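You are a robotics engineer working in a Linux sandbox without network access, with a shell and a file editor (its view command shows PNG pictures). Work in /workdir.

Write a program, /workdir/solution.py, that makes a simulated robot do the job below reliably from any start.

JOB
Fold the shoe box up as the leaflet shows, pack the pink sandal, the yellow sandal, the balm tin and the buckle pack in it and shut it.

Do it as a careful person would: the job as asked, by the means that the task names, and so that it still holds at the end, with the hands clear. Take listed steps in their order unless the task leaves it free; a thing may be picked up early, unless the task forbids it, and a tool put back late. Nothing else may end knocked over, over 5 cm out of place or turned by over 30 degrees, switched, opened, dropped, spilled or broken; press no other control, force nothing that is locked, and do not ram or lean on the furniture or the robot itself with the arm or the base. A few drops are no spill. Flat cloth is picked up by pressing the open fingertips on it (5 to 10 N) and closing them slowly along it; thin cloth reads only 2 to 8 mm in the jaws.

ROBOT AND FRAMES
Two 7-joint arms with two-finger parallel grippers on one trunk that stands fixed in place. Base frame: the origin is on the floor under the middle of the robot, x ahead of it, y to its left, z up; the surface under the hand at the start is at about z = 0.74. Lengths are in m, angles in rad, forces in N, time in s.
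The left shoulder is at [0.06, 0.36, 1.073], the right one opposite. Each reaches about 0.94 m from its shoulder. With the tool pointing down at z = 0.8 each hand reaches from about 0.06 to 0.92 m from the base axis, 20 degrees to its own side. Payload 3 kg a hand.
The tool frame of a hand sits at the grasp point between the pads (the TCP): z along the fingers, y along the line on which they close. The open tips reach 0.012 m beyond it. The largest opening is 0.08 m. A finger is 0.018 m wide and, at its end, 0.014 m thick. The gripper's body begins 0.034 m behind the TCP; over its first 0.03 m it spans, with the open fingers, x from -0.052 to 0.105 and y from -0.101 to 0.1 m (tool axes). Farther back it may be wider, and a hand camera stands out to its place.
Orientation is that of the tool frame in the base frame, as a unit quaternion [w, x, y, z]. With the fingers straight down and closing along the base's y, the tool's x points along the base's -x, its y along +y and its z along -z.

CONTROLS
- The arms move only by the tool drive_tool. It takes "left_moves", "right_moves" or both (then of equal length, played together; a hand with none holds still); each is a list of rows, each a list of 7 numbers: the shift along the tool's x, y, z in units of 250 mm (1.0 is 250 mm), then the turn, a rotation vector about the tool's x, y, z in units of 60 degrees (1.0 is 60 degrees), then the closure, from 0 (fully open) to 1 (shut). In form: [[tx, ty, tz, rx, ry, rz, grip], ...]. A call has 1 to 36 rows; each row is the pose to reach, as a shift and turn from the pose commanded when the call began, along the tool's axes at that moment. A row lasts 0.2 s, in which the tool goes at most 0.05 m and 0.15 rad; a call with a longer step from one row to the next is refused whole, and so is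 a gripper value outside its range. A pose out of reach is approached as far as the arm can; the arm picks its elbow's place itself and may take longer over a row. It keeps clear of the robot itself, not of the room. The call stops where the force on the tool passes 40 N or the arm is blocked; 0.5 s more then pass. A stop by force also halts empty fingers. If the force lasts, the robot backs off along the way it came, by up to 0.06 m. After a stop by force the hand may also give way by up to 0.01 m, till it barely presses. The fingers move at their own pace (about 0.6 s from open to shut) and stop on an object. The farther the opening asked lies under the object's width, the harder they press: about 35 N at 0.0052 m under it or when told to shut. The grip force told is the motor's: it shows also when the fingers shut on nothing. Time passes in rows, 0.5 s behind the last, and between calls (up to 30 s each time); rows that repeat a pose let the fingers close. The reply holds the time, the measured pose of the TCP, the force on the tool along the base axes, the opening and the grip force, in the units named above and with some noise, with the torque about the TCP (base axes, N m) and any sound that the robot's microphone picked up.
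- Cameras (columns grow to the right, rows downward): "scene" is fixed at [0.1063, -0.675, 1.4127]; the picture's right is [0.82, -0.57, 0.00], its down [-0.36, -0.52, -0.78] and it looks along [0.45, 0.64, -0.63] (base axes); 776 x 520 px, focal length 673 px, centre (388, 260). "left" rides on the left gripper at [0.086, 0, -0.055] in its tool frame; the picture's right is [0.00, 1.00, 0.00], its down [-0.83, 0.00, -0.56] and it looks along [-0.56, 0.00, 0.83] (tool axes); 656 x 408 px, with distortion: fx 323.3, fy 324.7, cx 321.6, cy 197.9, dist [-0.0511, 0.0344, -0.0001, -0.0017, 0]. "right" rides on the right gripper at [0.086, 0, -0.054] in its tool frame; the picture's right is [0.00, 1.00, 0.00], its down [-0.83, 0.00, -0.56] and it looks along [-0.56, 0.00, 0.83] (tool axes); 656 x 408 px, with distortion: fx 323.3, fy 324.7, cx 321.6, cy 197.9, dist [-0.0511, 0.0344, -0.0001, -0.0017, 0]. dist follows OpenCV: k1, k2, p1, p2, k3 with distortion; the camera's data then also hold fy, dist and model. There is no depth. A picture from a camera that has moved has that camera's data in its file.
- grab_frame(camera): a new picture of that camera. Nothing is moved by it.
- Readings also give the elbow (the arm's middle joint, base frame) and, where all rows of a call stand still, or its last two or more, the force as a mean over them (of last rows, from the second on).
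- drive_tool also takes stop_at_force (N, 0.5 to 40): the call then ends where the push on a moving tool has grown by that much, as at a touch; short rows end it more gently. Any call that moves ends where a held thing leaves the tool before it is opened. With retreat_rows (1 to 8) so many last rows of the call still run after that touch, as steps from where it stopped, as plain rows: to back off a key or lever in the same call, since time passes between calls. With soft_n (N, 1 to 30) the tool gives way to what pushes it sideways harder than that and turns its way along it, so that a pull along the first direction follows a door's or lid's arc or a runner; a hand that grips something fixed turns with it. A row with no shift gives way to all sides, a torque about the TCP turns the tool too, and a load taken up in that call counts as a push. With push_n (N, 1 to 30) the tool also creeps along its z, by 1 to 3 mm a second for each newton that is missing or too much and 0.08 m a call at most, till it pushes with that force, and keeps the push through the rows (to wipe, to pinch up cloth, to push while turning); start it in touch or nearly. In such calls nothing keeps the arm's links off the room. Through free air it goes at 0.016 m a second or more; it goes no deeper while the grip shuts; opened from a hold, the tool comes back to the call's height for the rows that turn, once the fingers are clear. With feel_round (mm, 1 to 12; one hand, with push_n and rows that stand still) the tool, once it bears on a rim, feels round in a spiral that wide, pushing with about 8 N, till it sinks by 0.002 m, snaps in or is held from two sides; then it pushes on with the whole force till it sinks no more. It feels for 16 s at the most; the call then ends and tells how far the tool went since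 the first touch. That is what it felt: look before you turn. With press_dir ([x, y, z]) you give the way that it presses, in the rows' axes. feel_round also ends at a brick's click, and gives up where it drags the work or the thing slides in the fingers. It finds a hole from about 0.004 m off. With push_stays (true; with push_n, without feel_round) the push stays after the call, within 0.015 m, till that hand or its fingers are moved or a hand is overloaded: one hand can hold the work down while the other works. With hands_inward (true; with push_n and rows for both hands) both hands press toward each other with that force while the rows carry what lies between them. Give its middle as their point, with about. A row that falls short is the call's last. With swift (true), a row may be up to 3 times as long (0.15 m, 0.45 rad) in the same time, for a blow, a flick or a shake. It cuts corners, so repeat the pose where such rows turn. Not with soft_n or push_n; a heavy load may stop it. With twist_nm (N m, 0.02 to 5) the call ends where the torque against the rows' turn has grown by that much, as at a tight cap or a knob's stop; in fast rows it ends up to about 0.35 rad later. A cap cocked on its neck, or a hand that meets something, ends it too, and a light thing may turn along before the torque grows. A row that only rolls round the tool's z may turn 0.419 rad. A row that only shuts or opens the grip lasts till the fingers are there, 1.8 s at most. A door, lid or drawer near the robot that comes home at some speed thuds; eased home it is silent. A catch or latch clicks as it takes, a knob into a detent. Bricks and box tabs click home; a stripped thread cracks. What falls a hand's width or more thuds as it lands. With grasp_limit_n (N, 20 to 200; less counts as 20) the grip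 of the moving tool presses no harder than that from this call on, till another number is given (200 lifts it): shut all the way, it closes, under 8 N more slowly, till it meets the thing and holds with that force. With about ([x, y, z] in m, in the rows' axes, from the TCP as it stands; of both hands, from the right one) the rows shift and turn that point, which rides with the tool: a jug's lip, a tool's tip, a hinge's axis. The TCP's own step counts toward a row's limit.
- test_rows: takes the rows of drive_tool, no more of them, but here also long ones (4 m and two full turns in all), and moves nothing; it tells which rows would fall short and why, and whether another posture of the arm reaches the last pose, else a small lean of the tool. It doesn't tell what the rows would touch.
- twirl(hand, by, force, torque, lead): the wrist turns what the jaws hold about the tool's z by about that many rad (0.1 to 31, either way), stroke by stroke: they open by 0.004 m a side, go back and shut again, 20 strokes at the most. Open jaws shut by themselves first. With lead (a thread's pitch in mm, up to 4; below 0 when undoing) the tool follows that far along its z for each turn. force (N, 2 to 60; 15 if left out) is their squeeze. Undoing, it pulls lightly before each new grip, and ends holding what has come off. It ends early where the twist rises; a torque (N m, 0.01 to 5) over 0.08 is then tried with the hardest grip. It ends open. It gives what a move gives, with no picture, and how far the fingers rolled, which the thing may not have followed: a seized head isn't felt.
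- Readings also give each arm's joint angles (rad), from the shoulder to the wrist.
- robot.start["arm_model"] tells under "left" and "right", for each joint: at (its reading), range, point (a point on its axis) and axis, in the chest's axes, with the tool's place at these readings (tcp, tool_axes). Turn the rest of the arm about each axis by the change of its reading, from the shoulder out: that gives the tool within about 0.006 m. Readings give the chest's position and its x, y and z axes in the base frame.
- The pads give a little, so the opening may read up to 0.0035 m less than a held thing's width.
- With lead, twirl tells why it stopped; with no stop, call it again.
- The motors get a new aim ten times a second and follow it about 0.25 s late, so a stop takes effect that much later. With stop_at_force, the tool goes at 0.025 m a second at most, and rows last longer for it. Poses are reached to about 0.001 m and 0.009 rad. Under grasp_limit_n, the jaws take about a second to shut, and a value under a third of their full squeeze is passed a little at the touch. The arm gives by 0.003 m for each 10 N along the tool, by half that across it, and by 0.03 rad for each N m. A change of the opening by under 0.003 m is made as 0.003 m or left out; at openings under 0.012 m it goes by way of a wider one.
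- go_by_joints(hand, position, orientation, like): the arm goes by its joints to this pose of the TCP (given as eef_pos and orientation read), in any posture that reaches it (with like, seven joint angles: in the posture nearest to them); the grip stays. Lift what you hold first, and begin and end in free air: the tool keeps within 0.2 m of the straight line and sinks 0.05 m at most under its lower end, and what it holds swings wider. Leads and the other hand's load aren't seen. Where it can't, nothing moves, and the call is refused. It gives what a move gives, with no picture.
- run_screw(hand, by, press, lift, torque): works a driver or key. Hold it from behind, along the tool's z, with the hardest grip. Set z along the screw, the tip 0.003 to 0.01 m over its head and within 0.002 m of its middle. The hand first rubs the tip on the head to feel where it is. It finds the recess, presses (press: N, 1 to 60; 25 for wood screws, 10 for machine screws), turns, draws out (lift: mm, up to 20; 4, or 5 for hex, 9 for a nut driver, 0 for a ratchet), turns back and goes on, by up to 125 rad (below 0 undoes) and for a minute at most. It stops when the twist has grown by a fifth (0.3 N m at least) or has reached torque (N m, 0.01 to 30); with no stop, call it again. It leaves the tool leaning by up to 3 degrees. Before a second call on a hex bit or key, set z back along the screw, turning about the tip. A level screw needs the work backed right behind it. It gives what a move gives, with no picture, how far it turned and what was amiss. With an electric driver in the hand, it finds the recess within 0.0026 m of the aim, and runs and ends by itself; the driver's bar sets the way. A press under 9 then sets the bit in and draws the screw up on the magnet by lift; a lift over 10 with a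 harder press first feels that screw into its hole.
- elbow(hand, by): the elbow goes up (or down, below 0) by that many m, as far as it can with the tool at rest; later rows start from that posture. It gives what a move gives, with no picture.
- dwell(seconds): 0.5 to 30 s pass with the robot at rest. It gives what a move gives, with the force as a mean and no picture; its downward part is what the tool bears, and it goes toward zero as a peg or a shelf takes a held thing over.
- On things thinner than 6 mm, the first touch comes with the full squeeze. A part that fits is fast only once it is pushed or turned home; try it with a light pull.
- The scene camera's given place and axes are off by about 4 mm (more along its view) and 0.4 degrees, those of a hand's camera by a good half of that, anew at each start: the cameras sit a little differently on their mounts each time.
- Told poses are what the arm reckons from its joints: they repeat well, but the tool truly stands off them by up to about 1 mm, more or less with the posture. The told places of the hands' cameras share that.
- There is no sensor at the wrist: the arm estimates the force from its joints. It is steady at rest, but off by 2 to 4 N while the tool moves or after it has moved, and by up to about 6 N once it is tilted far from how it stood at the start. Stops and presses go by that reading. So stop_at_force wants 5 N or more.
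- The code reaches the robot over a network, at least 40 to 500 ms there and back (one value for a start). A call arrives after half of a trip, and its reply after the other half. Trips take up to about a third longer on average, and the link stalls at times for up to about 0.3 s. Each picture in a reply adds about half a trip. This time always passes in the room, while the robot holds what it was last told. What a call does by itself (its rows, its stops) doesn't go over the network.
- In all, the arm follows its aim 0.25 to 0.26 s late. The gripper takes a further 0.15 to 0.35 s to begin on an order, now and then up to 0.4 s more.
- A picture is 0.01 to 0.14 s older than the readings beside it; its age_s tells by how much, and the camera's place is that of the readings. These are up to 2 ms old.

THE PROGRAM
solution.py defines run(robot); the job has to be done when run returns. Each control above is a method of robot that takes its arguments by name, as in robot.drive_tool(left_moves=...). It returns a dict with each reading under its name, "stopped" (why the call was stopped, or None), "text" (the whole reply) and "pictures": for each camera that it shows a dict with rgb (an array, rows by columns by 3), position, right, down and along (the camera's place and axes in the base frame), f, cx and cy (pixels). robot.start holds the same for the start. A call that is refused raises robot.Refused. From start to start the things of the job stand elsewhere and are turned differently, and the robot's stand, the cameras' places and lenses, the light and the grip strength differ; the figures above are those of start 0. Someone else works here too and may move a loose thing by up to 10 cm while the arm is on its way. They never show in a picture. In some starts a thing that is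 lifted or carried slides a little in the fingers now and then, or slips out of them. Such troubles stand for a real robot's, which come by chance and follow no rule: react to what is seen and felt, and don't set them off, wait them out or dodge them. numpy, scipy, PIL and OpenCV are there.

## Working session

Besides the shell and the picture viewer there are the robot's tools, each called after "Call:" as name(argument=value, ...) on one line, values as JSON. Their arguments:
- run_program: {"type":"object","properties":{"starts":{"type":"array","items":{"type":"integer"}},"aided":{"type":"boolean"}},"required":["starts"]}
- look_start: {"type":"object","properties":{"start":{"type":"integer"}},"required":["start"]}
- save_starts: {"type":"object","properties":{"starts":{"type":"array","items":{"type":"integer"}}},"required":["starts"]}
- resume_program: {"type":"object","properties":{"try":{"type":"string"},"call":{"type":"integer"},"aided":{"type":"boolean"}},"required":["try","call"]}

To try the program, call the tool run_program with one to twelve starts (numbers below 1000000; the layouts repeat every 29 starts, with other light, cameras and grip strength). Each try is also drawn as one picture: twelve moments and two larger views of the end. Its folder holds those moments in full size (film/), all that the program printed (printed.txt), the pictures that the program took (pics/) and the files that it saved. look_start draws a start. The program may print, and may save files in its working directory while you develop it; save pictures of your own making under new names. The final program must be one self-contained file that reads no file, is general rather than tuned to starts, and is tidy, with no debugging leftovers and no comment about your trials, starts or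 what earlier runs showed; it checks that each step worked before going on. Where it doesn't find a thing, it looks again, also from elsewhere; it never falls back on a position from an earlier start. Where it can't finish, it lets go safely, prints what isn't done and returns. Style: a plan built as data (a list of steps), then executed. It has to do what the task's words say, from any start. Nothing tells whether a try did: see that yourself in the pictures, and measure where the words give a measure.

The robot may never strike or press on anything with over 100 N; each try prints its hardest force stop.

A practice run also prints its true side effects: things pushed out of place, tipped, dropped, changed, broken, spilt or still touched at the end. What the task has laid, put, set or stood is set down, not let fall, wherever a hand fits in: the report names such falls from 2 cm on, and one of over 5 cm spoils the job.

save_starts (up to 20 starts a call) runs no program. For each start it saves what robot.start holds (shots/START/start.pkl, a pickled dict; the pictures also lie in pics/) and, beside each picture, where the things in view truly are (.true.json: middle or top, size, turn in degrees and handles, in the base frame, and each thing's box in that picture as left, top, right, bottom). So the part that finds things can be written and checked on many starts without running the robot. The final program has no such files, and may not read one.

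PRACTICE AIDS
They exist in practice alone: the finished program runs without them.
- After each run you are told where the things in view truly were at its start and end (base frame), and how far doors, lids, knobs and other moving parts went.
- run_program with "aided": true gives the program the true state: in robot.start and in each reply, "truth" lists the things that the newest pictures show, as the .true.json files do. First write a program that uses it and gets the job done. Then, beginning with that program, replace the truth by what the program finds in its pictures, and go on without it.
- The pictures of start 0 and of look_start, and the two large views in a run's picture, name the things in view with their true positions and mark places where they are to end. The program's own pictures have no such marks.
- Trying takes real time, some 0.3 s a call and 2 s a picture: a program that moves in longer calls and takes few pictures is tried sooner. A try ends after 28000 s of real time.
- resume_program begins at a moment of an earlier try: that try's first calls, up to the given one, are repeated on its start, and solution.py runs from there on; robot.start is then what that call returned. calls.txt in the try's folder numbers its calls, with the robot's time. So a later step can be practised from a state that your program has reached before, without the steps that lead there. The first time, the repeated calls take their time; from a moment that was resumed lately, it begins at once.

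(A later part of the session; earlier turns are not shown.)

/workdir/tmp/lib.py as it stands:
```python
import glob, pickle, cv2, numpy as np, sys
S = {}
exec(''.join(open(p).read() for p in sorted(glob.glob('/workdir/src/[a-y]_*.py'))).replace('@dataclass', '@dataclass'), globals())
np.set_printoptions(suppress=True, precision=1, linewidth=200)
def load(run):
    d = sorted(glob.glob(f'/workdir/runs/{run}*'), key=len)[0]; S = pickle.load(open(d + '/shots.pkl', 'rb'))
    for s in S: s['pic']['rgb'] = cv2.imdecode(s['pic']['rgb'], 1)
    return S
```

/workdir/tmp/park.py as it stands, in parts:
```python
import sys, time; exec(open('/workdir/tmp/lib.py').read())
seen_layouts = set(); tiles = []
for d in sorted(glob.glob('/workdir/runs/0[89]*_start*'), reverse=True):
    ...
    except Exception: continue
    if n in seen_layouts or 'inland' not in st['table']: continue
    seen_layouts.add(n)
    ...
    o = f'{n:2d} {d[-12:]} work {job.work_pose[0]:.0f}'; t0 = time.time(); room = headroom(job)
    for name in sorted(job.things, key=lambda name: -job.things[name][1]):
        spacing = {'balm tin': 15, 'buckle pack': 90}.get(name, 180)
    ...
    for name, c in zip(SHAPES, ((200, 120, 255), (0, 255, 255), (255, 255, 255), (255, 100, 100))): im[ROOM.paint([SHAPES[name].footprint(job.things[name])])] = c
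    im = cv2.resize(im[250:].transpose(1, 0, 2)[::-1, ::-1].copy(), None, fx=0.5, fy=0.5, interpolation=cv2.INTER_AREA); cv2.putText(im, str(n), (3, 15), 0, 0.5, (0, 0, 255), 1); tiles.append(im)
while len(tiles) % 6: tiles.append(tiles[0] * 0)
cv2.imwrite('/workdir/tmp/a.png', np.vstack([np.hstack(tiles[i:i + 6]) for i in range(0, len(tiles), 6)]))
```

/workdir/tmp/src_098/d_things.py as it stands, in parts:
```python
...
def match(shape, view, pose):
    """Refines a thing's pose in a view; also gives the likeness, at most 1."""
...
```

```bash
cd /workdir && cat src/e_arms.py && sed -n 1,110p src/g_fold.py
```

```text
# ---------------------------------------------------------------------------------------------------- the arms

DOWN = np.diag([-1.0, 1.0, -1.0])                           # fingers down, closing along v, camera toward the robot
ACROSS = {'left': rz(-90) @ DOWN, 'right': rz(90) @ DOWN}   # fingers down, closing along u, camera on its own side
WIDE = 80.0             # the jaws' largest opening
TIP = 12.0              # from the grasp point to the finger's end
FINGER = 14.0           # a finger's thickness
HALF_FINGER = 9.0       # half a finger's width
GENTLE_GRIP, FULL_GRIP = 20, 200     # N
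WRIST = 210.0           # from the grasp point back to the wrist
WRIST_OFFSET = 88.0     # from the wrist to the forearm's end
FOLDED_ARM = 216.0      # the least distance from the shoulder to the forearm's end
SHOULDER_HEIGHT = 333.0
ORIGIN = vec(0, 0, 0)
ELBOW_OUT = [-1.87, 0.55, 2.01, 2.25, -0.53, 1.2, 0.41]     # joint angles of either arm
ELBOW_UP = [0.0, -0.21, 0.0, 2.28, 0.0, 1.07, 0.0]


@dataclass(frozen=True)
class Pose:
    """A hand's grasp point, its turn and its opening."""
    place: np.ndarray
    turn: np.ndarray
    gap: float = WIDE

    @classmethod
    def with_point(cls, point, at, turn, gap):
        """The pose that puts a point of the hand (tool axes) at a place."""
        return cls(at - turn @ point, turn, gap)

    def shifted(self, x=0, y=0, z=0):
        return replace(self, place=self.place + (x, y, z))

    def at_height(self, z):
        return self.shifted(z=z - self.place[2])

    def opened(self, gap):
        return replace(self, gap=gap)

    def within(self, frame):
        """This pose, given in the frame (x, y, yaw), as a pose in the room."""
        return Pose(placed(frame, self.place), rz(frame[2]) @ self.turn, self.gap)

    def turn_to(self, other):
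        return Rotation.from_matrix(self.turn.T @ other.turn).as_rotvec(degrees=True)

    def toward(self, other, share):
        return Pose(self.place + share * (other.place - self.place), self.turn @ turn_about(self.turn_to(other), share),
                    self.gap + share * (other.gap - self.gap))


def uncramped(hand, pose):
    """The pose, leaned outward about the grasp point if the wrist would come closer to the shoulder than it can."""
    wrist = pose.place - WRIST * pose.turn[:, 2] - vec(*SHOULDER[hand], SHOULDER_HEIGHT)
    distance = np.hypot(*wrist[:2])
    lacking = WRIST_OFFSET + np.sqrt(max(FOLDED_ARM ** 2 - wrist[2] ** 2, 0)) - distance
    return replace(pose, turn=turn_about(np.cross(Z, wrist) / distance, np.degrees(max(lacking, 0) / WRIST)) @ pose.turn)


def closure(gap):
    return float(np.clip(1 - gap / WIDE, 0, 1))


class Arms:
    """Drives the hands along lists of poses and keeps the last readings."""

    def __init__(self, robot):
        self.robot, self.reply, self.heard = robot, robot.start, ''
        self.aim = {hand: self.measured(hand) for hand in HANDS}

    def measured(self, hand):
        w, x, y, z = self.reply[f'{hand}_orientation']
        return Pose(np.array(self.reply[f'{hand}_eef_pos']) * 1000 - TABLE_HEIGHT * Z,
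                    Rotation.from_quat([x, y, z, w]).as_matrix(), self.reply[f'{hand}_finger_gap'] * 1000)

    def force(self, hand):
        return np.array(self.reply[f'{hand}_force'])

    def call(self, control, **arguments):
        try:
            self.reply = getattr(self.robot, control)(**arguments)
        except self.robot.Refused as refusal:
            raise Trouble(f'the robot refused a move: {refusal}') from refusal
        self.heard += ''.join(line for line in self.reply['text'].splitlines() if line.startswith('heard'))

    def wait(self, seconds):
        self.call('dwell', seconds=seconds)

    def rows_of(self, paths, step):
        """Cuts the paths, which are played together, into steps that fit in a row."""
        rows, last = [], {hand: self.aim[hand] for hand in paths}
        for k in range(max(map(len, paths.values()))):
            goal = {hand: path[min(k, len(path) - 1)] for hand, path in paths.items()}
            count = 1 + int(max(max(np.linalg.norm(goal[hand].place - last[hand].place) / step,
                                    np.linalg.norm(last[hand].turn_to(goal[hand])) / 7.5) for hand in paths) - 1e-6)
            rows += [{hand: last[hand].toward(goal[hand], (i + 1) / count) for hand in paths} for i in range(count)]
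            last = goal
        return rows

    def attempt(self, paths, step=40, **options):
        """Drives along the paths; returns why the arms fell short of their end, or None."""
        rows = self.rows_of(paths, step)
        rows = self.rows_of({hand: [uncramped(hand, row[hand]) for row in rows] for hand in paths}, step)
        for first in range(0, len(rows), 36):
            batch = rows[first:first + 36]
            moves = {f'{hand}_moves': [[*map(float, self.aim[hand].turn.T @ (row[hand].place - self.aim[hand].place) / 250),
                                        *map(float, self.aim[hand].turn_to(row[hand]) / 60), closure(row[hand].gap)]
                                       for row in batch] for hand in paths}
            self.call('drive_tool', **moves, **options)
            failure = self.reply['stopped'] or ('a pose is out of reach' if 'out of reach' in self.reply['text'] else None)
            for hand in paths:
                self.aim[hand] = batch[-1][hand]
                if failure:
                    self.aim[hand] = self.measured(hand).opened(self.aim[hand].gap)
                elif 'push_n' in options:
                    self.aim[hand] = replace(self.aim[hand], place=self.measured(hand).place)
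            if failure:
                return failure
        return None

    def drive(self, paths, step=40, **options):
        failure = self.attempt(paths, step, **options)
        if failure:
            raise Trouble(failure)

    def jaws(self, hand, gap, **options):
        """Opens or shuts a hand where it stands; returns the opening reached."""
        self.call('drive_tool', **{f'{hand}_moves': [[0.0] * 6 + [closure(gap)]]}, **options)
        self.aim[hand] = self.aim[hand].opened(gap)
        return self.measured(hand).gap

    def settle(self, hands):
        """In free air a hand stands where it is told to, which shows how far a press has shifted its aim."""
        for hand in hands:
            aim, measured = self.aim[hand], self.measured(hand)
            if np.linalg.norm(aim.place - measured.place) > 1.2:
                self.aim[hand] = replace(self.aim[hand], place=measured.place)
            if np.linalg.norm(aim.turn_to(measured)) > 0.7:
                self.aim[hand] = replace(self.aim[hand], turn=measured.turn)

    def lift(self, hands, height):
        low = [hand for hand in hands if self.aim[hand].place[2] < height - 5]
        if low:
            self.attempt({hand: [self.aim[hand].at_height(height)] for hand in low})
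            self.settle(low)

    def travel(self, goals, height=110):
        """Takes hands to their goals through free air, at no less than this height."""
        self.lift(goals, height)
        paths = {}
        for hand, goal in goals.items():
            over = goal.at_height(max(goal.place[2], height))
            halfway = self.aim[hand].toward(over, 0.5)
            if np.linalg.norm(self.aim[hand].turn_to(over)) > 120:
                halfway = replace(halfway, turn=rz((wrist_yaw(hand, self.aim[hand]) + wrist_yaw(hand, over)) / 2) @ DOWN)
            paths[hand] = [halfway, over, goal]
        self.drive(paths)
        self.settle(goals)

    def elbow_aside(self, hand):
        """How far the elbow stands outward of the upright plane through the shoulder and the wrist."""
        pose, shoulder = self.measured(hand), vec(*SHOULDER[hand], 0)
        outward = np.cross(Z, pose.place - WRIST * pose.turn[:, 2] - shoulder) * np.sign(shoulder[1])
        return (np.array(self.reply[f'{hand}_elbow']) * 1000 - shoulder) @ outward / np.linalg.norm(outward)

    def raise_elbow(self, hand):
        """An upright elbow, on an upper arm that is not wound round, lets the hand work close to its own shoulder."""
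        if abs(self.elbow_aside(hand)) > 130 or abs(self.reply[f'{hand}_joint angles'][2]) > 1.7:
            self.take_posture(hand, ELBOW_UP)

    def spread_elbow(self, hand):
        """An elbow turned outward leaves room for the other arm."""
        if not 90 < self.elbow_aside(hand) < 270 or self.reply[f'{hand}_joint angles'][1] < 0:
            self.take_posture(hand, ELBOW_OUT)

    def take_posture(self, hand, joints):
        """Takes the hand up and to its own side, with the arm in the posture nearest to these joint angles."""
        home = Pose(vec(540, SHOULDER[hand][1], 340), DOWN)
        for shift in (0, 20, -20):
            with suppress(Trouble):
                self.travel({hand: home.shifted(x=shift)}, 300)
            with suppress(Trouble):
                self.call('go_by_joints', hand=hand, position=((home.place + TABLE_HEIGHT * Z) / 1000).tolist(),
                          orientation=[0.0, 0.0, 1.0, 0.0], like=joints)
                self.aim[hand] = self.measured(hand).opened(self.aim[hand].gap)
                return
        raise Trouble(f'the {hand} arm finds no way to its posture')


WRIST_MIDDLE = {'left': -60, 'right': 60}


def wrist_yaw(hand, pose):
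    """The hand's turn about the vertical from DOWN, counted the way that its wrist can turn."""
    yaw = np.degrees(np.arctan2(-pose.turn[0, 1], pose.turn[1, 1]))
    return WRIST_MIDDLE[hand] + wrap(yaw - WRIST_MIDDLE[hand])


def level_way(hand, start, goal, height):
    """The way of a hand that carries a thing at this height, without tipping it, to just over the goal."""
    start, over = start.at_height(height), goal.at_height(height)
    turn = wrist_yaw(hand, goal) - wrist_yaw(hand, start)
    way = [replace(start.toward(over, share), turn=rz(share * turn) @ start.turn, gap=0) for share in (0, 0.5, 1)]
    return way + [way[-1].at_height(goal.place[2] + 34)]


# ---------------------------------------------------------------------------------------------------- folding

@dataclass(frozen=True)
class Fold:
    """A panel as the folding hand meets it: the pad of the outer finger works on its free edge.

    Places are given as (r, z): outward from the crease and up from the table."""
    name: str
    hand: str
    turn: np.ndarray
    length: float           # from the crease to the free edge
    along: float            # where along the crease the finger works
    push: float             # N on the edge; with less the pad slips off it, with more the blank slides away
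    hold: Hold
    table_z: float = 0.0    # the table's height as felt by this finger

    @property
    def outward(self):
        return PANELS[self.name].outward

    @property
    def pad_end(self):
        return vec(0, np.sign(self.outward @ self.turn[:, 1]) * WIDE / 2, TIP)

    def pad(self, r, z, tilt=2.5):
        """The pad's end at (r, z); the tilt keeps the other finger off the card."""
        axis = np.cross(Z, self.outward)
        at = self.outward * (PANELS[self.name].crease + r) + np.abs(axis) * self.along + (z + self.table_z) * Z
        return Pose.with_point(self.pad_end, at, turn_about(axis, tilt) @ self.turn, WIDE)

    def pinning(self, r, z):
        """As pad, but with the other finger kept just over the card, so that only this panel can rise."""
        return self.pad(r, z, min(2.5, np.degrees(np.arcsin((4 - z) / (WIDE if z < 4 else WIDE + FINGER)))))

    def underside(self, distance, angle):
        return distance * cos(angle) + HALF_CARD * sin(angle), HALF_CARD + distance * sin(angle) - HALF_CARD * cos(angle)

    def arc(self, start, end, overlap, squeeze=0, tilt=lambda angle: 3, pace=8):
        """Takes the panel from one angle to another, the pad reaching beyond its edge by overlap."""
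        poses = []
        for angle in np.linspace(start, end, int(abs(end - start) / pace) + 2):
            lean = tilt(angle)
            if angle < 90 - lean:
                r, z = self.underside(self.length, angle)
                r -= overlap * sin(lean) + squeeze * np.clip((60 - angle) / 40, 0, 1)
                poses.append(self.pad(r, max(z - overlap, 0), lean))
            else:
                poses.append(self.pad(*self.underside(self.length - overlap, angle), lean))
        return poses

    def under_edge(self, depth):
        """Slides the pad in along the table, against an edge that stands a little off it."""
        places = [(6, 70), (6, 15), (6, 5), (6, 2), (4, 0.5)] + [(r, 0) for r in range(2, -depth - 1, -2)]
        return [self.pad(self.length + r, z) for r, z in places]


FOLDS = {fold.name: fold for fold in (
    Fold('near side', 'left', ACROSS['left'], 49.7, 58, 11, ON_FLOOR),
    Fold('far side', 'left', ACROSS['left'], 49.7, 58, 11, ON_FLOOR),
    Fold('front wall', 'left', DOWN, 103.5, 0, 12, BETWEEN_SIDES),
    Fold('near wing', 'right', ACROSS['right'], 42, -250, 13, ON_LID_ROOT),
    Fold('far wing', 'right', ACROSS['right'], 42, -250, 13, replace(ON_LID_ROOT, crowded=True)),
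    Fold('flap', 'right', DOWN, 41.3, 0, 15, BY_FRONT_WALL))}


def slide_path(start, goal):
    """Poses of the box on its way; it keeps away from the leaflet while it turns."""
    turn = wrap(goal[2] - start[2])
    count = int(np.hypot(*(goal - start)[:2]) / 8 + abs(turn) / 1.5) + 3
    return [start + share * vec(*(goal - start)[:2], turn) - 0.7 * abs(turn) * sin(180 * share) * X
            for share in np.linspace(0, 1, count)]


def is_square(job):
    error = job.box.pose - job.work_pose
    return (np.hypot(*error[:2]) < np.interp(job.work_pose[0], [375, 450], [12, 25]) and abs(wrap(error[2])) < 5
            and job.table.margin(job.box.pose) > min(2, job.table.margin(job.work_pose) - 4))


def take_by_ends(job):
    """Takes the blank lightly between the pads of both hands, at its two ends; returns the hands' poses."""
    def pads(*places):
        return [[fold.pad(fold.length + r, z, 3) for r, z in places] for fold in (FOLDS['front wall'], FOLDS['flap'])]

    job.travel(**LOOKOUT)
    job.look(HANDS)
    job.travel(**{hand: path[0] for hand, path in zip(HANDS, pads((8, 60)))})
    job.go_both(*pads((8, 15), (8, 5), (8, 2), (5, 1.5), (2, 1.5), (1, 1.5)))
    for depth in (0.5, 1.3, 2.1, 2.9):
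        job.go_both(*pads((-depth, 1.5)))
        if (job.arms.force('left') - job.arms.force('right')) @ rz(job.box.pose[2]) @ Y > 6:
            break
    return {hand: path[0] for hand, path in zip(HANDS, pads((-depth, 1.5)))}


def square_up(job):
    """Slides the box to where both hands can get at all its edges."""
    for _ in range(4):
        if is_square(job):
            return
        clear_the_way(job)
        if job.angle('front wall') > 80:
            job.hold(BY_FRONT_WALL)
            holding, loose = {'left': BY_FRONT_WALL.pose.opened(0)}, {'left': [BY_FRONT_WALL.pose.opened(30)] * 3}
        else:
            holding = take_by_ends(job)
            loose = {hand: [pose.shifted(y=8 * np.sign(pose.place[1]))] for hand, pose in holding.items()}
        way = slide_path(job.box.pose, job.work_pose)
```

```bash
cd /workdir && python3 tmp/park.py
```

```text
 2 099_start118 work 532 pL668,404 bL428,368 kR520,130 kL776,224 yR520,130 yL728,320 1.2s
 1 099_start117 work 490 pL632,344 kR499,96 kL380,344 yR499,96 yL764,356 0.9s
 0 099_start116 work 420 pL404,440 yR489,-82 yL692,392 kR489,-82 kL320,344 0.9s
28 099_start115 work 498 pL620,428 kR482,-56 kL740,272 yR482,-56 yL452,440 0.9s
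27 099_start114 work 632 bL728,380 kR508,-52 kL596,416 yR508,-52 !!there is no free place for the yellow sandal 0.9s
26 099_start113 work 534 bL632,392 kR515,71 kL440,344 yR515,71 yL512,416 0.9s
25 099_start112 work 498 pL632,368 bL764,332 kR565,-111 kL380,356 yR565,-111 yL488,416 1.1s
17 099_start104 work 432 pL392,440 kR488,-12 kL752,272 yR488,-12 yL572,416 0.8s
 5 /097_start63 work 478 kR434,-62 kL740,224 yR434,-62 yL656,332 [pink t180 r-5] 0.6s
 4 /097_start62 work 632 pL776,356 bL524,356 yR572,-133 yL632,416 kR572,-133 kL752,440 0.8s
22 /097_start51 work 632 kR603,-82 kL764,380 yR603,-82 yL500,392 0.4s
20 /097_start49 work 488 pL632,380 yR585,82 yL776,332 kR585,82 kL380,344 0.8s
 9 /097_start38 work 470 pL608,344 yR548,-99 yL728,356 kR548,-99 kL332,332 0.8s
24 /090_start53 work 440 kR527,36 kL692,272 yR527,36 yL572,476 0.6s
23 /090_start52 work 576 pL740,404 kR511,1 kL524,440 yR511,1 yL608,476 0.9s
10 /090_start39 work 584 bL644,428 kR467,8 kL464,356 yR467,8 yL740,428 [pink t0 r30] 0.8s
19 /089_start48 work 654 bL764,344 kR483,113 kL704,428 yR483,113 !!there is no free place for the yellow sandal 0.8s
18 /089_start47 work 480 pL428,428 kR485,-62 kL728,248 yR485,-62 yL788,344 0.8s
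16 /089_start45 work 518 pL416,404 kR534,-38 kL668,344 yR534,-38 yL596,440 0.8s
14 /089_start43 work 532 pL668,404 kR446,-88 kL428,344 yR446,-88 yL764,308 0.8s
13 /089_start42 work 632 bL752,428 kR569,18 kL632,416 yR569,18 !!there is no free place for the yellow sandal 0.8s
11 /089_start40 work 436 kR527,-83 kL332,344 yR527,-83 yL368,440 [pink t0 r30] 0.6s
 8 /089_start37 work 438 bL332,356 kR527,-97 kL752,284 yR527,-97 yL788,404 0.8s
 7 /089_start36 work 634 kR586,-0 kL704,512 yR586,-0 !!there is no free place for the yellow sandal 0.5s
 3 /089_start32 work 490 yR480,-51 yL692,404 kR480,-51 kL380,332 [pink t0 r30] 0.5s
 6 s/088_start6 work 530 kR517,-53 kL428,416 yR517,-53 yL776,452 0.5s
21 /088_start21 work 370 pL488,356 kR422,-104 kL716,272 yR422,-104 yL320,416 0.8s
15 /088_start15 work 472 yR501,9 yL500,452 kR501,9 kL668,392 0.5s
12 /088_start12 work 456 pL488,440 yR479,-83 yL656,344 kR479,-83 kL788,308 0.8s
```

View /workdir/tmp/a.png

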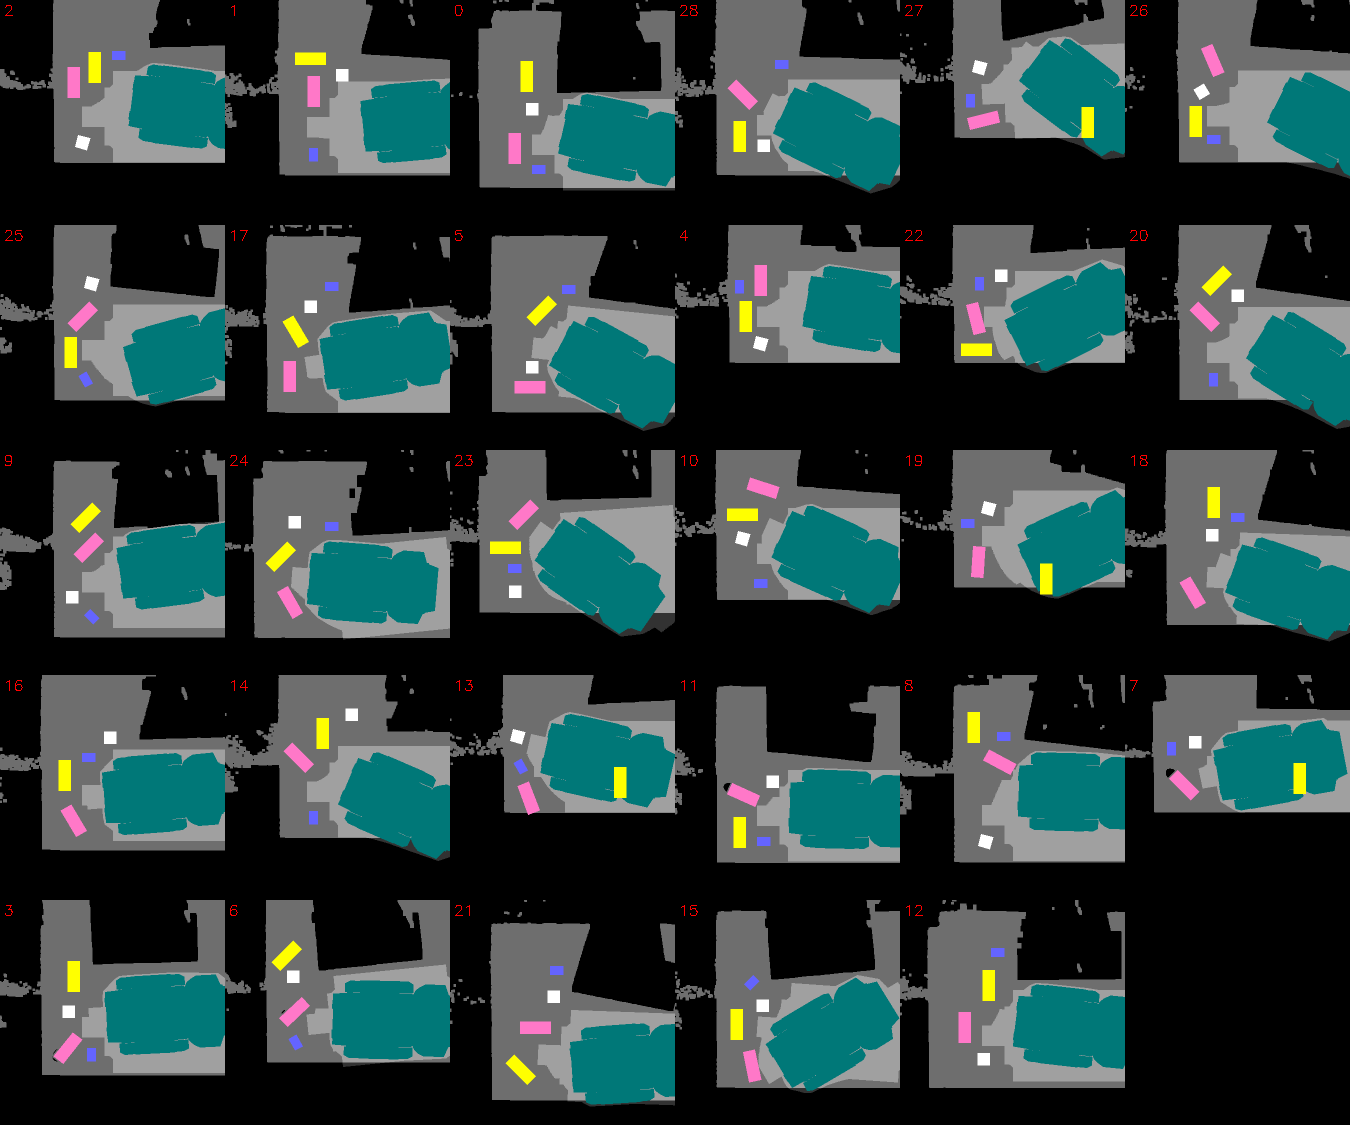

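```bash
cd /workdir && cat tmp/lib.py | head -20; sed -i 's/for name in sorted(job.things, key=lambda name: -job.things\[name\]\[1\]):/for name in SHAPES:/' tmp/park.py && python3 tmp/park.py | grep -n '!!\|\['
```

```text
import glob, pickle, cv2, numpy as np, sys
S = {}
exec(''.join(open(p).read() for p in sorted(glob.glob('/workdir/src/[a-y]_*.py'))).replace('@dataclass', '@dataclass'), globals())
np.set_printoptions(suppress=True, precision=1, linewidth=200)
def load(run):
    d = sorted(glob.glob(f'/workdir/runs/{run}*'), key=len)[0]; S = pickle.load(open(d + '/shots.pkl', 'rb'))
    for s in S: s['pic']['rgb'] = cv2.imdecode(s['pic']['rgb'], 1)
    return S
9: 5 /097_start63 work 478 yR434,-62 yL740,260 kR434,-62 kL632,332 [pink t180 r-5] 0.4s
16:10 /090_start39 work 584 yR467,8 yL476,404 bL644,428 kR467,8 kL740,392 [pink t0 r30] 0.6s
17:19 /089_start48 work 654 yR483,113 yL788,356 bL668,416 kR483,113 !!there is no free place for the buckle pack 0.6s
21:13 /089_start42 work 632 yR569,18 yL788,404 bL644,416 kR569,18 !!there is no free place for the buckle pack 0.6s
22:11 /089_start40 work 436 yR527,-83 yL332,380 kR527,-83 kL644,392 [pink t0 r30] 0.4s
25: 3 /089_start32 work 490 yR480,-51 yL692,404 kR480,-51 kL380,332 [pink t0 r30] 0.4s
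```

```bash
cd /workdir && sed -i 's/fx=0.5, fy=0.5/fx=SC, fy=SC/; s/^seen_layouts = set(); tiles = \[\]/seen_layouts = set(); tiles = []; ONLY = [int(a) for a in sys.argv[1:]]; SC = 1 if ONLY else 0.5/; s/    if n in seen_layouts or/    if (ONLY and n not in ONLY) or n in seen_layouts or/; s/while len(tiles) % 6/W = 3 if ONLY else 6\nwhile len(tiles) % W/; s/tiles\[i:i + 6\]) for i in range(0, len(tiles), 6)/tiles[i:i + W]) for i in range(0, len(tiles), W)/' tmp/park.py && python3 tmp/park.py 19 13 27 7 5 4
```

```text
27 099_start114 work 632 yR508,-52 yL788,368 bL656,416 kR508,-52 kL584,440 0.7s
 5 /097_start63 work 478 yR434,-62 yL740,260 kR434,-62 kL632,332 [pink t180 r-5] 0.5s
 4 /097_start62 work 632 pL776,356 yR572,-133 yL536,368 bL680,416 kR572,-133 kL608,440 0.9s
19 /089_start48 work 654 yR483,113 yL788,356 bL668,416 kR483,113 !!there is no free place for the buckle pack 0.7s
13 /089_start42 work 632 yR569,18 yL788,404 bL644,416 kR569,18 !!there is no free place for the buckle pack 0.7s
 7 /089_start36 work 634 yR586,-0 yL740,512 kR586,-0 kL788,344 0.5s
```

View /workdir/tmp/a.png

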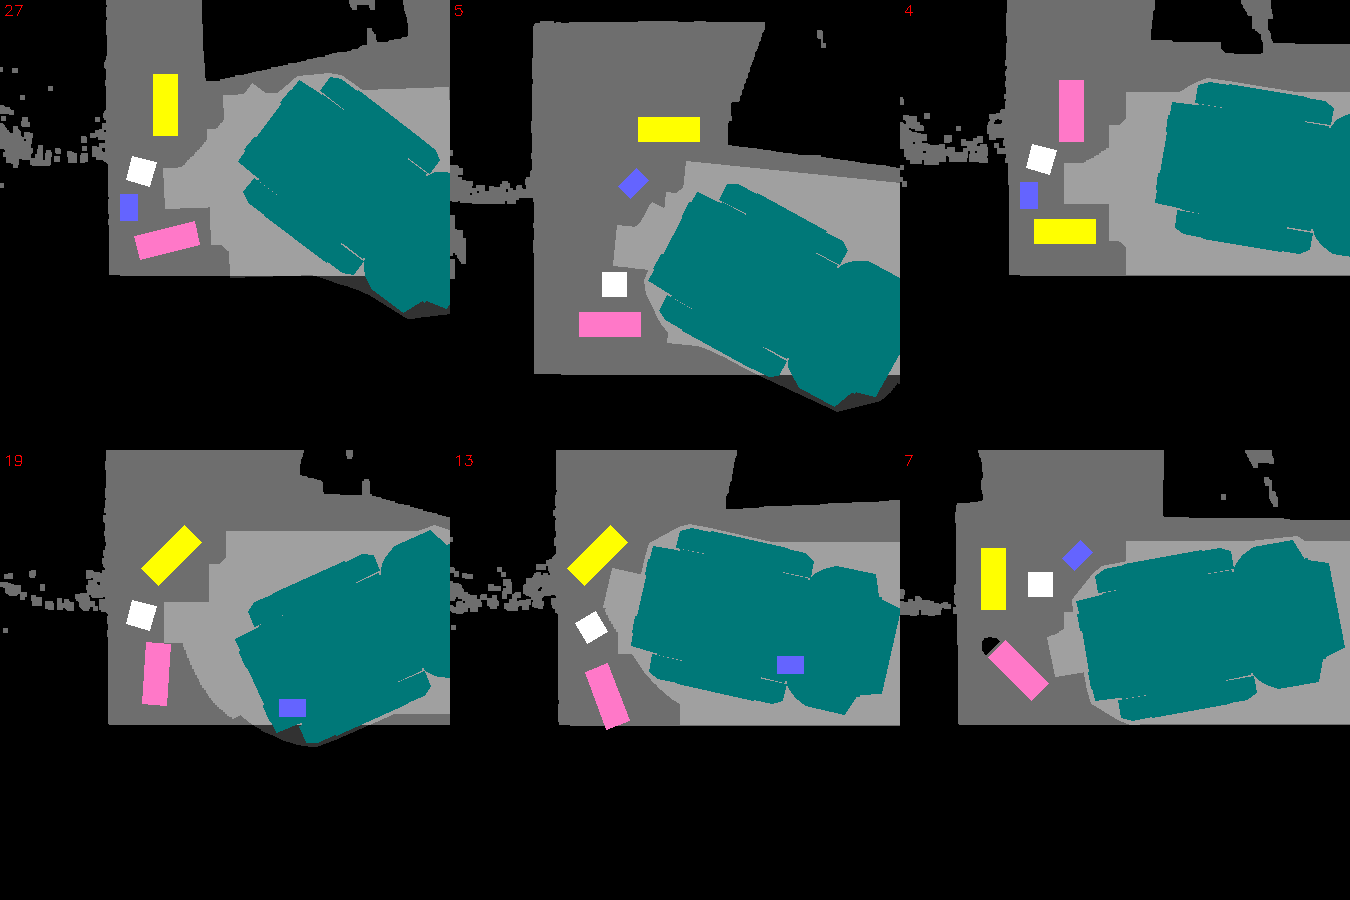

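```bash
cd /workdir && cat src/z_dev.py | head -80; ls runs/099_start114; sed -n 100,106p runs/099_start114/log.txt; ls tmp/*.py | head -100 | tr '\n' ' '
```

```text
# ======== dev only
import pickle, time, base64, zlib, sys, traceback
np.set_printoptions(suppress=True, precision=1, linewidth=200)
SHORT = {'far side': 'ls', 'near side': 'rs'}
def tname(n): return 'shoe box ' + n.replace('far', 'left').replace('near', 'right').replace('wing', 'lid wing').replace('flap', 'lid flap')
def short(n): return ''.join(w[0] for w in n.split()) if ' ' in n else n[:3]
class Spy:
    def __init__(s, robot, n): s.r = robot; s.n = n; s.start = robot.start; s.Refused = robot.Refused; s.shots = []; s.T = {}; s.fresh = {}; s.job = None; s.log = open('log.txt', 'w'); s.clock = 0
    def __getattr__(s, name):
        def f(**kw):
            r = getattr(s.r, name)(**kw); s.n += 1
            if name == 'grab_frame':
                T = r.get('truth', []); T = T['things'] if isinstance(T, dict) else T
                for t in T: s.T[t['name']] = t; s.fresh[t['name']] = t
                p = dict(r['pictures'][kw['camera']]); p['rgb'] = cv2.imencode('.webp', p['rgb'], [cv2.IMWRITE_WEBP_QUALITY, 97])[1] if False else p['rgb']
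                s.shots.append(dict(n=s.n, cam=kw['camera'], pic=p, truth=T)); s.log.write(f'{s.n} pic {len(s.shots) - 1} {kw["camera"]}\n')
            else:
                s.clock = r['clock']; fr = s.job.box.pose if s.job.box else ORIGIN; fn = sys._getframe(1)
                while fn.f_code.co_name in ('call', 'attempt', 'drive', 'go', 'travel', 'lift', 'wait', 'look_from_lookout', 'carry', 'work', 'go_both', 'jaws'): fn = fn.f_back
                o = ''.join(f" | {h[0]} {seen_from(fr, np.array(r[h + '_eef_pos']) * 1000 - 740 * Z)} F{np.array(r[h + '_force']) @ rz(fr[2])} g{r[h + '_finger_gap'] * 1000:.1f}" for h in HANDS) + ' | q' + ' '.join(str(np.array(r[h + '_joint angles'])) for h in HANDS)
                s.log.write(f"{s.n} {r['clock']:.0f}s {fn.f_code.co_name}:{fn.f_lineno}{o}\n".replace('  ', ' ').replace('  ', ' ').replace('[ ', '['))
                for ln in r['text'].split('\n'):
                    if not ln.startswith(('left_', 'right_', 'chest', 'clock', 'stops so', 'truth')) and 'joints allow' not in ln and 'as much as was asked' not in ln and ln.strip():
                        s.log.write('   ! ' + ln[:300] + '\n')
                        if 'meet' in ln: s.log.write(f"   ! {r['left_joint angles']} {r['right_joint angles']} {r['left_elbow']} {r['right_elbow']}\n")
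                        if ('push' not in ln[:25] or 'stopped' in ln) and 'elbow' not in fn.f_code.co_name: say(f'   ! {s.n} {fn.f_code.co_name}:{fn.f_lineno} {ln[:150]}')
            return r
        return f
NOTES = []
def say(t): NOTES.append(t); SPY.log.write('# ' + t + '\n'); SPY.log.flush()
_look = Job.look
def look(job, hands):
    outcomes = job.outcomes
    SPY.fresh = {}; before = Box(job.box.pose, job.box.angles); k = len(SPY.shots)
    LOOKS.append(dict(shots=list(range(k, k + len(hands))), pose=before.pose, angles=before.angles, outcomes=outcomes, leaflet=job.table.leaflet_x, cams={h: (c.mount, c.tint) for h, c in job.cameras.items()}))
    r = _look(job, hands); b = job.box; t = SPY.fresh.get('shoe box'); o = ''
    if t: o = f"err {seen_from((*(np.array(t['centre'][:2]) * 1000), t['yaw'] - 180), b.pose[:2])} {wrap(b.pose[2] - t['yaw'] + 180):.1f}" + (f" TILT {t['tilt']}" if t['tilt'] else '')
    ex = [e for o in outcomes for e in o]
    for n, a in b.angles.items():
        tr = SPY.fresh.get(tname(n), {}).get('now')
        if n in ex or (tr is not None and abs(tr - a) > 9) or abs(a - before.angles[n]) > 4: o += f" {short(n)}={a:.0f}" + (f"({tr:.0f})" if tr is not None else '')
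    say(f'   {SPY.n} look{k} d{seen_from(before.pose, b.pose[:2])} {b.pose[2] - before.pose[2]:.1f} {o}')
    return r
Job.look = look
LOOKS = []
def peek(job, hand, names, tag=''):
    SPY.fresh = {}; SPY.grab_frame(camera=hand); t = SPY.fresh.get('shoe box'); m = job.arms.measured(hand)
    o = f"   {SPY.n} peek{len(SPY.shots) - 1} {tag} at {seen_from(job.box.pose, m.place)} F{job.arms.force(hand) @ rz(job.box.pose[2])} g{m.gap:.1f}"
    if t: o += f" box {seen_from(job.box.pose, np.array(t['centre'][:2]) * 1000)} tilt {t['tilt']}"
    if not names: o = o.split(' RF')[0] + ''.join(f" {n[:4]}{seen_from((*(np.array(t['centre'][:2]) * 1000), t['yaw'] - 180), np.array(SPY.fresh[n]['centre'][:2]) * 1000)}" for n in SHAPES if n in SPY.fresh and t and np.hypot(*(np.array(SPY.fresh[n]['centre'][:2]) - t['centre'][:2])) < 0.13)
    say(o + ''.join(f" {short(n)}={SPY.fresh.get(tname(n), {}).get('now')}" for n in names))
def run(robot):
    global SPY, print
    number = 0; SPY = Spy(robot, 0); job = SPY.job = Job(SPY); first = 0; states = {}; t0 = time.time(); print = lambda t: say('>> ' + t)
    if RESUME:
        st = min(pickle.loads(zlib.decompress(base64.b64decode(RESUME))), key=lambda st: abs(st['clock'] - robot.start['clock']) + sum(np.linalg.norm(a[0] - job.arms.measured(h).place) for h, a in st['aim'].items())); SPY.clock = robot.start['clock']; first = st['step']; SPY.n = st['n']
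        job.box = Box(*st['box']); job.table = Table.__new__(Table); job.table.__dict__ = st['table']
        job.cameras = {h: Camera(*c) for h, c in st['cams'].items()}; job.arms.aim |= {h: Pose(*a) for h, a in st['aim'].items()}; job.__dict__.update(st['rest'])
    try:
        for number, step in list(enumerate(PLAN))[first:LAST + 1]:
            if job.table: states[number] = dict(step=number, n=SPY.n, clock=SPY.clock, box=(job.box.pose.copy(), dict(job.box.angles)), table=job.table.__dict__, cams={h: (c.mount, c.tint) for h, c in job.cameras.items()},
                aim={h: (a.place, a.turn, a.gap) for h, a in job.arms.aim.items()}, rest=pickle.loads(pickle.dumps({k: v for k, v in job.__dict__.items() if k not in ('robot', 'arms', 'cameras', 'box', 'table', 'holding')})))
            say(f'{number} @{SPY.n} {SPY.clock:.0f}s {step[0]}')
            if not carry_out(job, *step): say('FAILED'); break
            if number == 0: say(f'   box {job.box.pose} work {job.work_pose} edge {job.table.edge:.0f} margin {job.table.margin(job.work_pose):.0f}')
        else: say('END')
        if AFTER: AFTER(job)
    except Exception: say(traceback.format_exc()[-900:])
    open('notes.txt', 'w').write('\n'.join(NOTES) + '\n')
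    sys.stdout.write(f'{NOTES[-1]} in step {number}, {sum(n.startswith(">>") for n in NOTES)} troubles, {time.time() - t0:.0f}s real\n')
    pickle.dump(dict(states=states, looks=LOOKS), open('states.pkl', 'wb'))
    for s in SPY.shots: s['pic']['rgb'] = cv2.imencode('.jpg', s['pic']['rgb'], [cv2.IMWRITE_JPEG_QUALITY, 97, cv2.IMWRITE_JPEG_SAMPLING_FACTOR, cv2.IMWRITE_JPEG_SAMPLING_FACTOR_444])[1]
    pickle.dump(SPY.shots, open('shots.pkl', 'wb'))
def PEEK(job, hand, tag, names=('back wall', 'lid', 'flap', 'near wing', 'far wing')):
    if PEEKING and hand == 'over': hand = 'left'; job.travel(left=Pose(vec(0, 0, 200), DOWN))
    if PEEKING: peek(job, hand, names, tag + f' RF{job.arms.force("right") @ rz(job.box.pose[2])}')
PEEKING = False; RESUME = None; LAST = 99; AFTER = None
calls.txt
film
film.png
log.txt
notes.txt
pics
printed.txt
shots.pkl
solution.py
states.pkl
87 187s lift_edge:1141 | l [113.5 60.2 17.7] F[14. 3. -2.2] g80.2 | r [0.2 -44.1 17.1] F[-5.7 -4.8 21.4] g71.1 | q[0.2 1. 0.1 1.3 -0.1 0.8 -1.2] [-0.2 1.3 0.9 1.6 -1. 0.7 -0.6]
88 189s lift_edge:1141 | l [113.3 60.2 20.5] F[14.1 2.9 -2.7] g80.2 | r [0. -44. 17.1] F[-5.9 -4.8 21.6] g71.1 | q[0.2 1. 0.1 1.3 -0.1 0.8 -1.2] [-0.2 1.3 0.9 1.6 -1. 0.7 -0.6]
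89 191s lift_edge:1142 | l [121. 57.1 16.5] F[0.7 -0.1 -0.7] g79.4 | r [0.1 -43.9 17.1] F[-5.3 -4.1 21.2] g71.1 | q[0.2 1. 0.1 1.3 -0.1 0.9 -1.2] [-0.2 1.3 0.9 1.6 -1. 0.7 -0.6]
90 195s lift_edge:1137 | l [112.7 59. 14.7] F[14.6 0.8 -1.1] g80.2 | r [-0.6 -43.5 17. ] F[-5.8 -3.3 21.1] g71.1 | q[0.2 1. 0.1 1.3 -0.1 0.8 -1.2] [-0.2 1.3 0.9 1.6 -1. 0.7 -0.6]
91 196s lift_edge:1141 | l [112.5 59.1 16.9] F[12.4 1.9 -1.7] g80.2 | r [-0.7 -43.4 17. ] F[-5.9 -3.1 21.2] g71.1 | q[0.2 1. 0.1 1.3 -0.1 0.8 -1.2] [-0.2 1.3 0.9 1.6 -1. 0.7 -0.6]
92 198s lift_edge:1141 | l [111.9 59.1 19.9] F[12.2 1.6 -3. ] g80.2 | r [-0.8 -43.3 17. ] F[-6.3 -3. 21.1] g71.1 | q[0.2 1. 0.1 1.3 -0.1 0.8 -1.2] [-0.2 1.3 0.9 1.6 -1. 0.7 -0.6]
93 199s lift_edge:1141 | l [111.2 59.3 23.1] F[11.4 2.4 -2.9] g80.2 | r [-0.9 -43.2 17. ] F[-6.4 -3. 21.5] g71.1 | q[0.2 1. 0.1 1.3 -0.1 0.8 -1.2] [-0.2 1.3 0.9 1.6 -1. 0.7 -0.6]
tmp/air.py tmp/air3.py tmp/dry.py tmp/dry2.py tmp/e.py tmp/e1.py tmp/e2.py tmp/e3.py tmp/e90.py tmp/e91.py tmp/e92.py tmp/ears.py tmp/ex_edge.py tmp/ex_pick.py tmp/ex_wings.py tmp/final_098.py tmp/g.py tmp/ik.py tmp/inbox.py tmp/kin.py tmp/last.py tmp/lib.py tmp/mkreach.py tmp/mkx.py tmp/multi.py tmp/park.py tmp/post.py tmp/r2.py tmp/r3.py tmp/rect.py tmp/shots.py tmp/show.py tmp/spot104.py tmp/spotbox.py tmp/strokes.py tmp/sub.py tmp/t1.py tmp/t10.py tmp/t2.py tmp/t3.py tmp/t4.py tmp/t5.py tmp/t6.py tmp/t7.py tmp/t8.py tmp/t9.py tmp/t9b.py tmp/top.py tmp/v.py tmp/walltop.py tmp/x.py tmp/x1.py tmp/x2.py tmp/x3.py 
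```

```bash
cd /workdir && python3 - <<'E'
import re,glob,collections
D=collections.defaultdict(list)
for f in glob.glob('runs/099*/log.txt'):
    for l in open(f):
        m=re.match(r'(\d+) \S+ (\w+):(\d+) \| l \[([^\]]+)\]',l)
        if m:
            u,v,z=map(float,m[4].split())
            if v>120 and z<100 and m[2] not in('pick','set_down','withdraw'): D[m[2]+':'+m[3]].append((u,v,z))
import numpy as np
for k,p in D.items(): p=np.array(p); print(k,len(p),p.min(0),p.max(0))
E
sed -n 110,403p src/g_fold.py | grep -n "def \|front wall" 
```

```text
take_by_ends:1071 10 [ -0.7 152.7  73.6] [  1.3 154.8  75.1]
take_by_ends:1072 10 [ -0.4 146.1  15.1] [  1.3 147.7  16.1]
take_by_ends:1074 28 [ -1.1 143.7  14.8] [  1.3 146.   16.2]
square_up:1093 11 [-142.4  125.6   15. ] [ 96. 281.  16.]
square_up:1096 20 [ -0.6 150.5  15.1] [  1.1 153.   16.2]
hold:935 16 [ -0.8 165.9  16.6] [  0.9 167.6  17.2]
press:941 16 [ -0.8 165.8  16.3] [  0.9 167.5  17. ]
fold_ear:1223 16 [ -0.8 165.8  16.3] [  0.9 167.5  17. ]
fold_ear:1224 16 [ -0.8 165.8  16.3] [  0.9 167.5  17. ]
fold_ear:1227 16 [ -0.7 165.8  16.3] [  0.9 167.5  17. ]
fold_ear:1228 16 [ -0.7 165.8  16.3] [  0.9 167.5  17. ]
fold_ear:1229 32 [ -0.7 165.8  16.3] [  0.9 167.5  17. ]
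take_posture:777 18 [ -0.7 165.7  16.4] [  0.5 167.7  17. ]
take_posture:779 9 [ -0.7 165.7  16.4] [  0.6 167.6  17. ]
lift_edge:1131 8 [ -0.9 150.3  83. ] [ -0.  151.7  84.7]
lift_edge:1132 8 [ -0.9 150.5  13.5] [  1.1 151.9  14.6]
lift_edge:1137 8 [ -0.8 142.9  13.1] [  0.6 147.1  14.7]
lift_edge:1141 32 [ -1.  141.4  16.1] [  0.6 146.7  26.9]
lift_edge:1142 8 [ -1.1 149.2  16.2] [  0.9 150.2  17.9]
raise_front:1244 8 [ -0.8 150.7  83.5] [  0.3 152.5  85.5]
roll_in:1299 2 [-1.000e-01  2.144e+02  9.980e+01] [  0.  214.5  99.9]
11:def take_hold(job, hold):
16:def edge_push(job, fold):
20:def bear_on_edge(job, fold, depth, z, push):
30:def lift_edge(job, fold, heights, pad=Fold.pad):
37:    def at(z):
56:def prise(job, name):
82:def swing(job, fold, angle, seconds, overlap=11):
96:def crease_side(job, name):
105:def lean_out(job, side):
114:def fold_ear(job, name):
124:    def finger(a, clear=0):
143:def raise_front(job):
144:    """Stands the front wall up, together with the wall top and the inner wall that hang on it."""
145:    fold = FOLDS['front wall']
147:    if job.angle('front wall') > 25:
149:    job.expect({'front wall': 1})
152:    job.expect({'front wall': 40})
157:    check(job.angle('front wall') > 25, 'the front wall stays flat')
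163:UNROLLED = {'front wall': 40, 'wall top': 0, 'inner wall': 0}
164:CURLED = {'front wall': 51, 'wall top': 37, 'inner wall': 30}
165:LOCKED = {'front wall': 89.5, 'wall top': 90, 'inner wall': 90}
169:def right_sides(job):
172:        job.expect({name: 90, 'front wall': job.angle('front wall')})
178:def behind_inner_wall(wall, bend):
179:    """The inner finger on the outside of the inner wall, which is bent so far from a front wall at this angle."""
192:def behind_front_wall(wall, lean):
193:    """The outer pad on the outside of a front wall at this angle; the lean keeps the inner finger over the inner wall."""
198:def roll_in(job):
199:    """Pushes the front wall against the ears and rolls the inner wall over them; tells whether it went down."""
206:        rise = [behind_inner_wall(wall, bend) for wall in np.linspace(job.angle('front wall') - 10, 90, 12)]
215:def reach_astride(job):
222:def press_home(arms, gap):
229:        PEEK(SPY.job, 'left', 'home', ('front wall', 'wall top', 'inner wall'))
233:def lock_tabs(job):
248:def is_locked(job):
249:    return 'click' in job.arms.heard and job.angle('front wall') > 83
252:def close_front(job):
254:    if job.angle('front wall') < 25:
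258:        rolled_in = job.angle('front wall') > 75
273:def shift_for_wings(job):
279:def crease_wing(job, name):
287:def crease_flap(job):
288:    """Folds the flap only to square: it has to spring against the front wall to keep the lid shut."""
```

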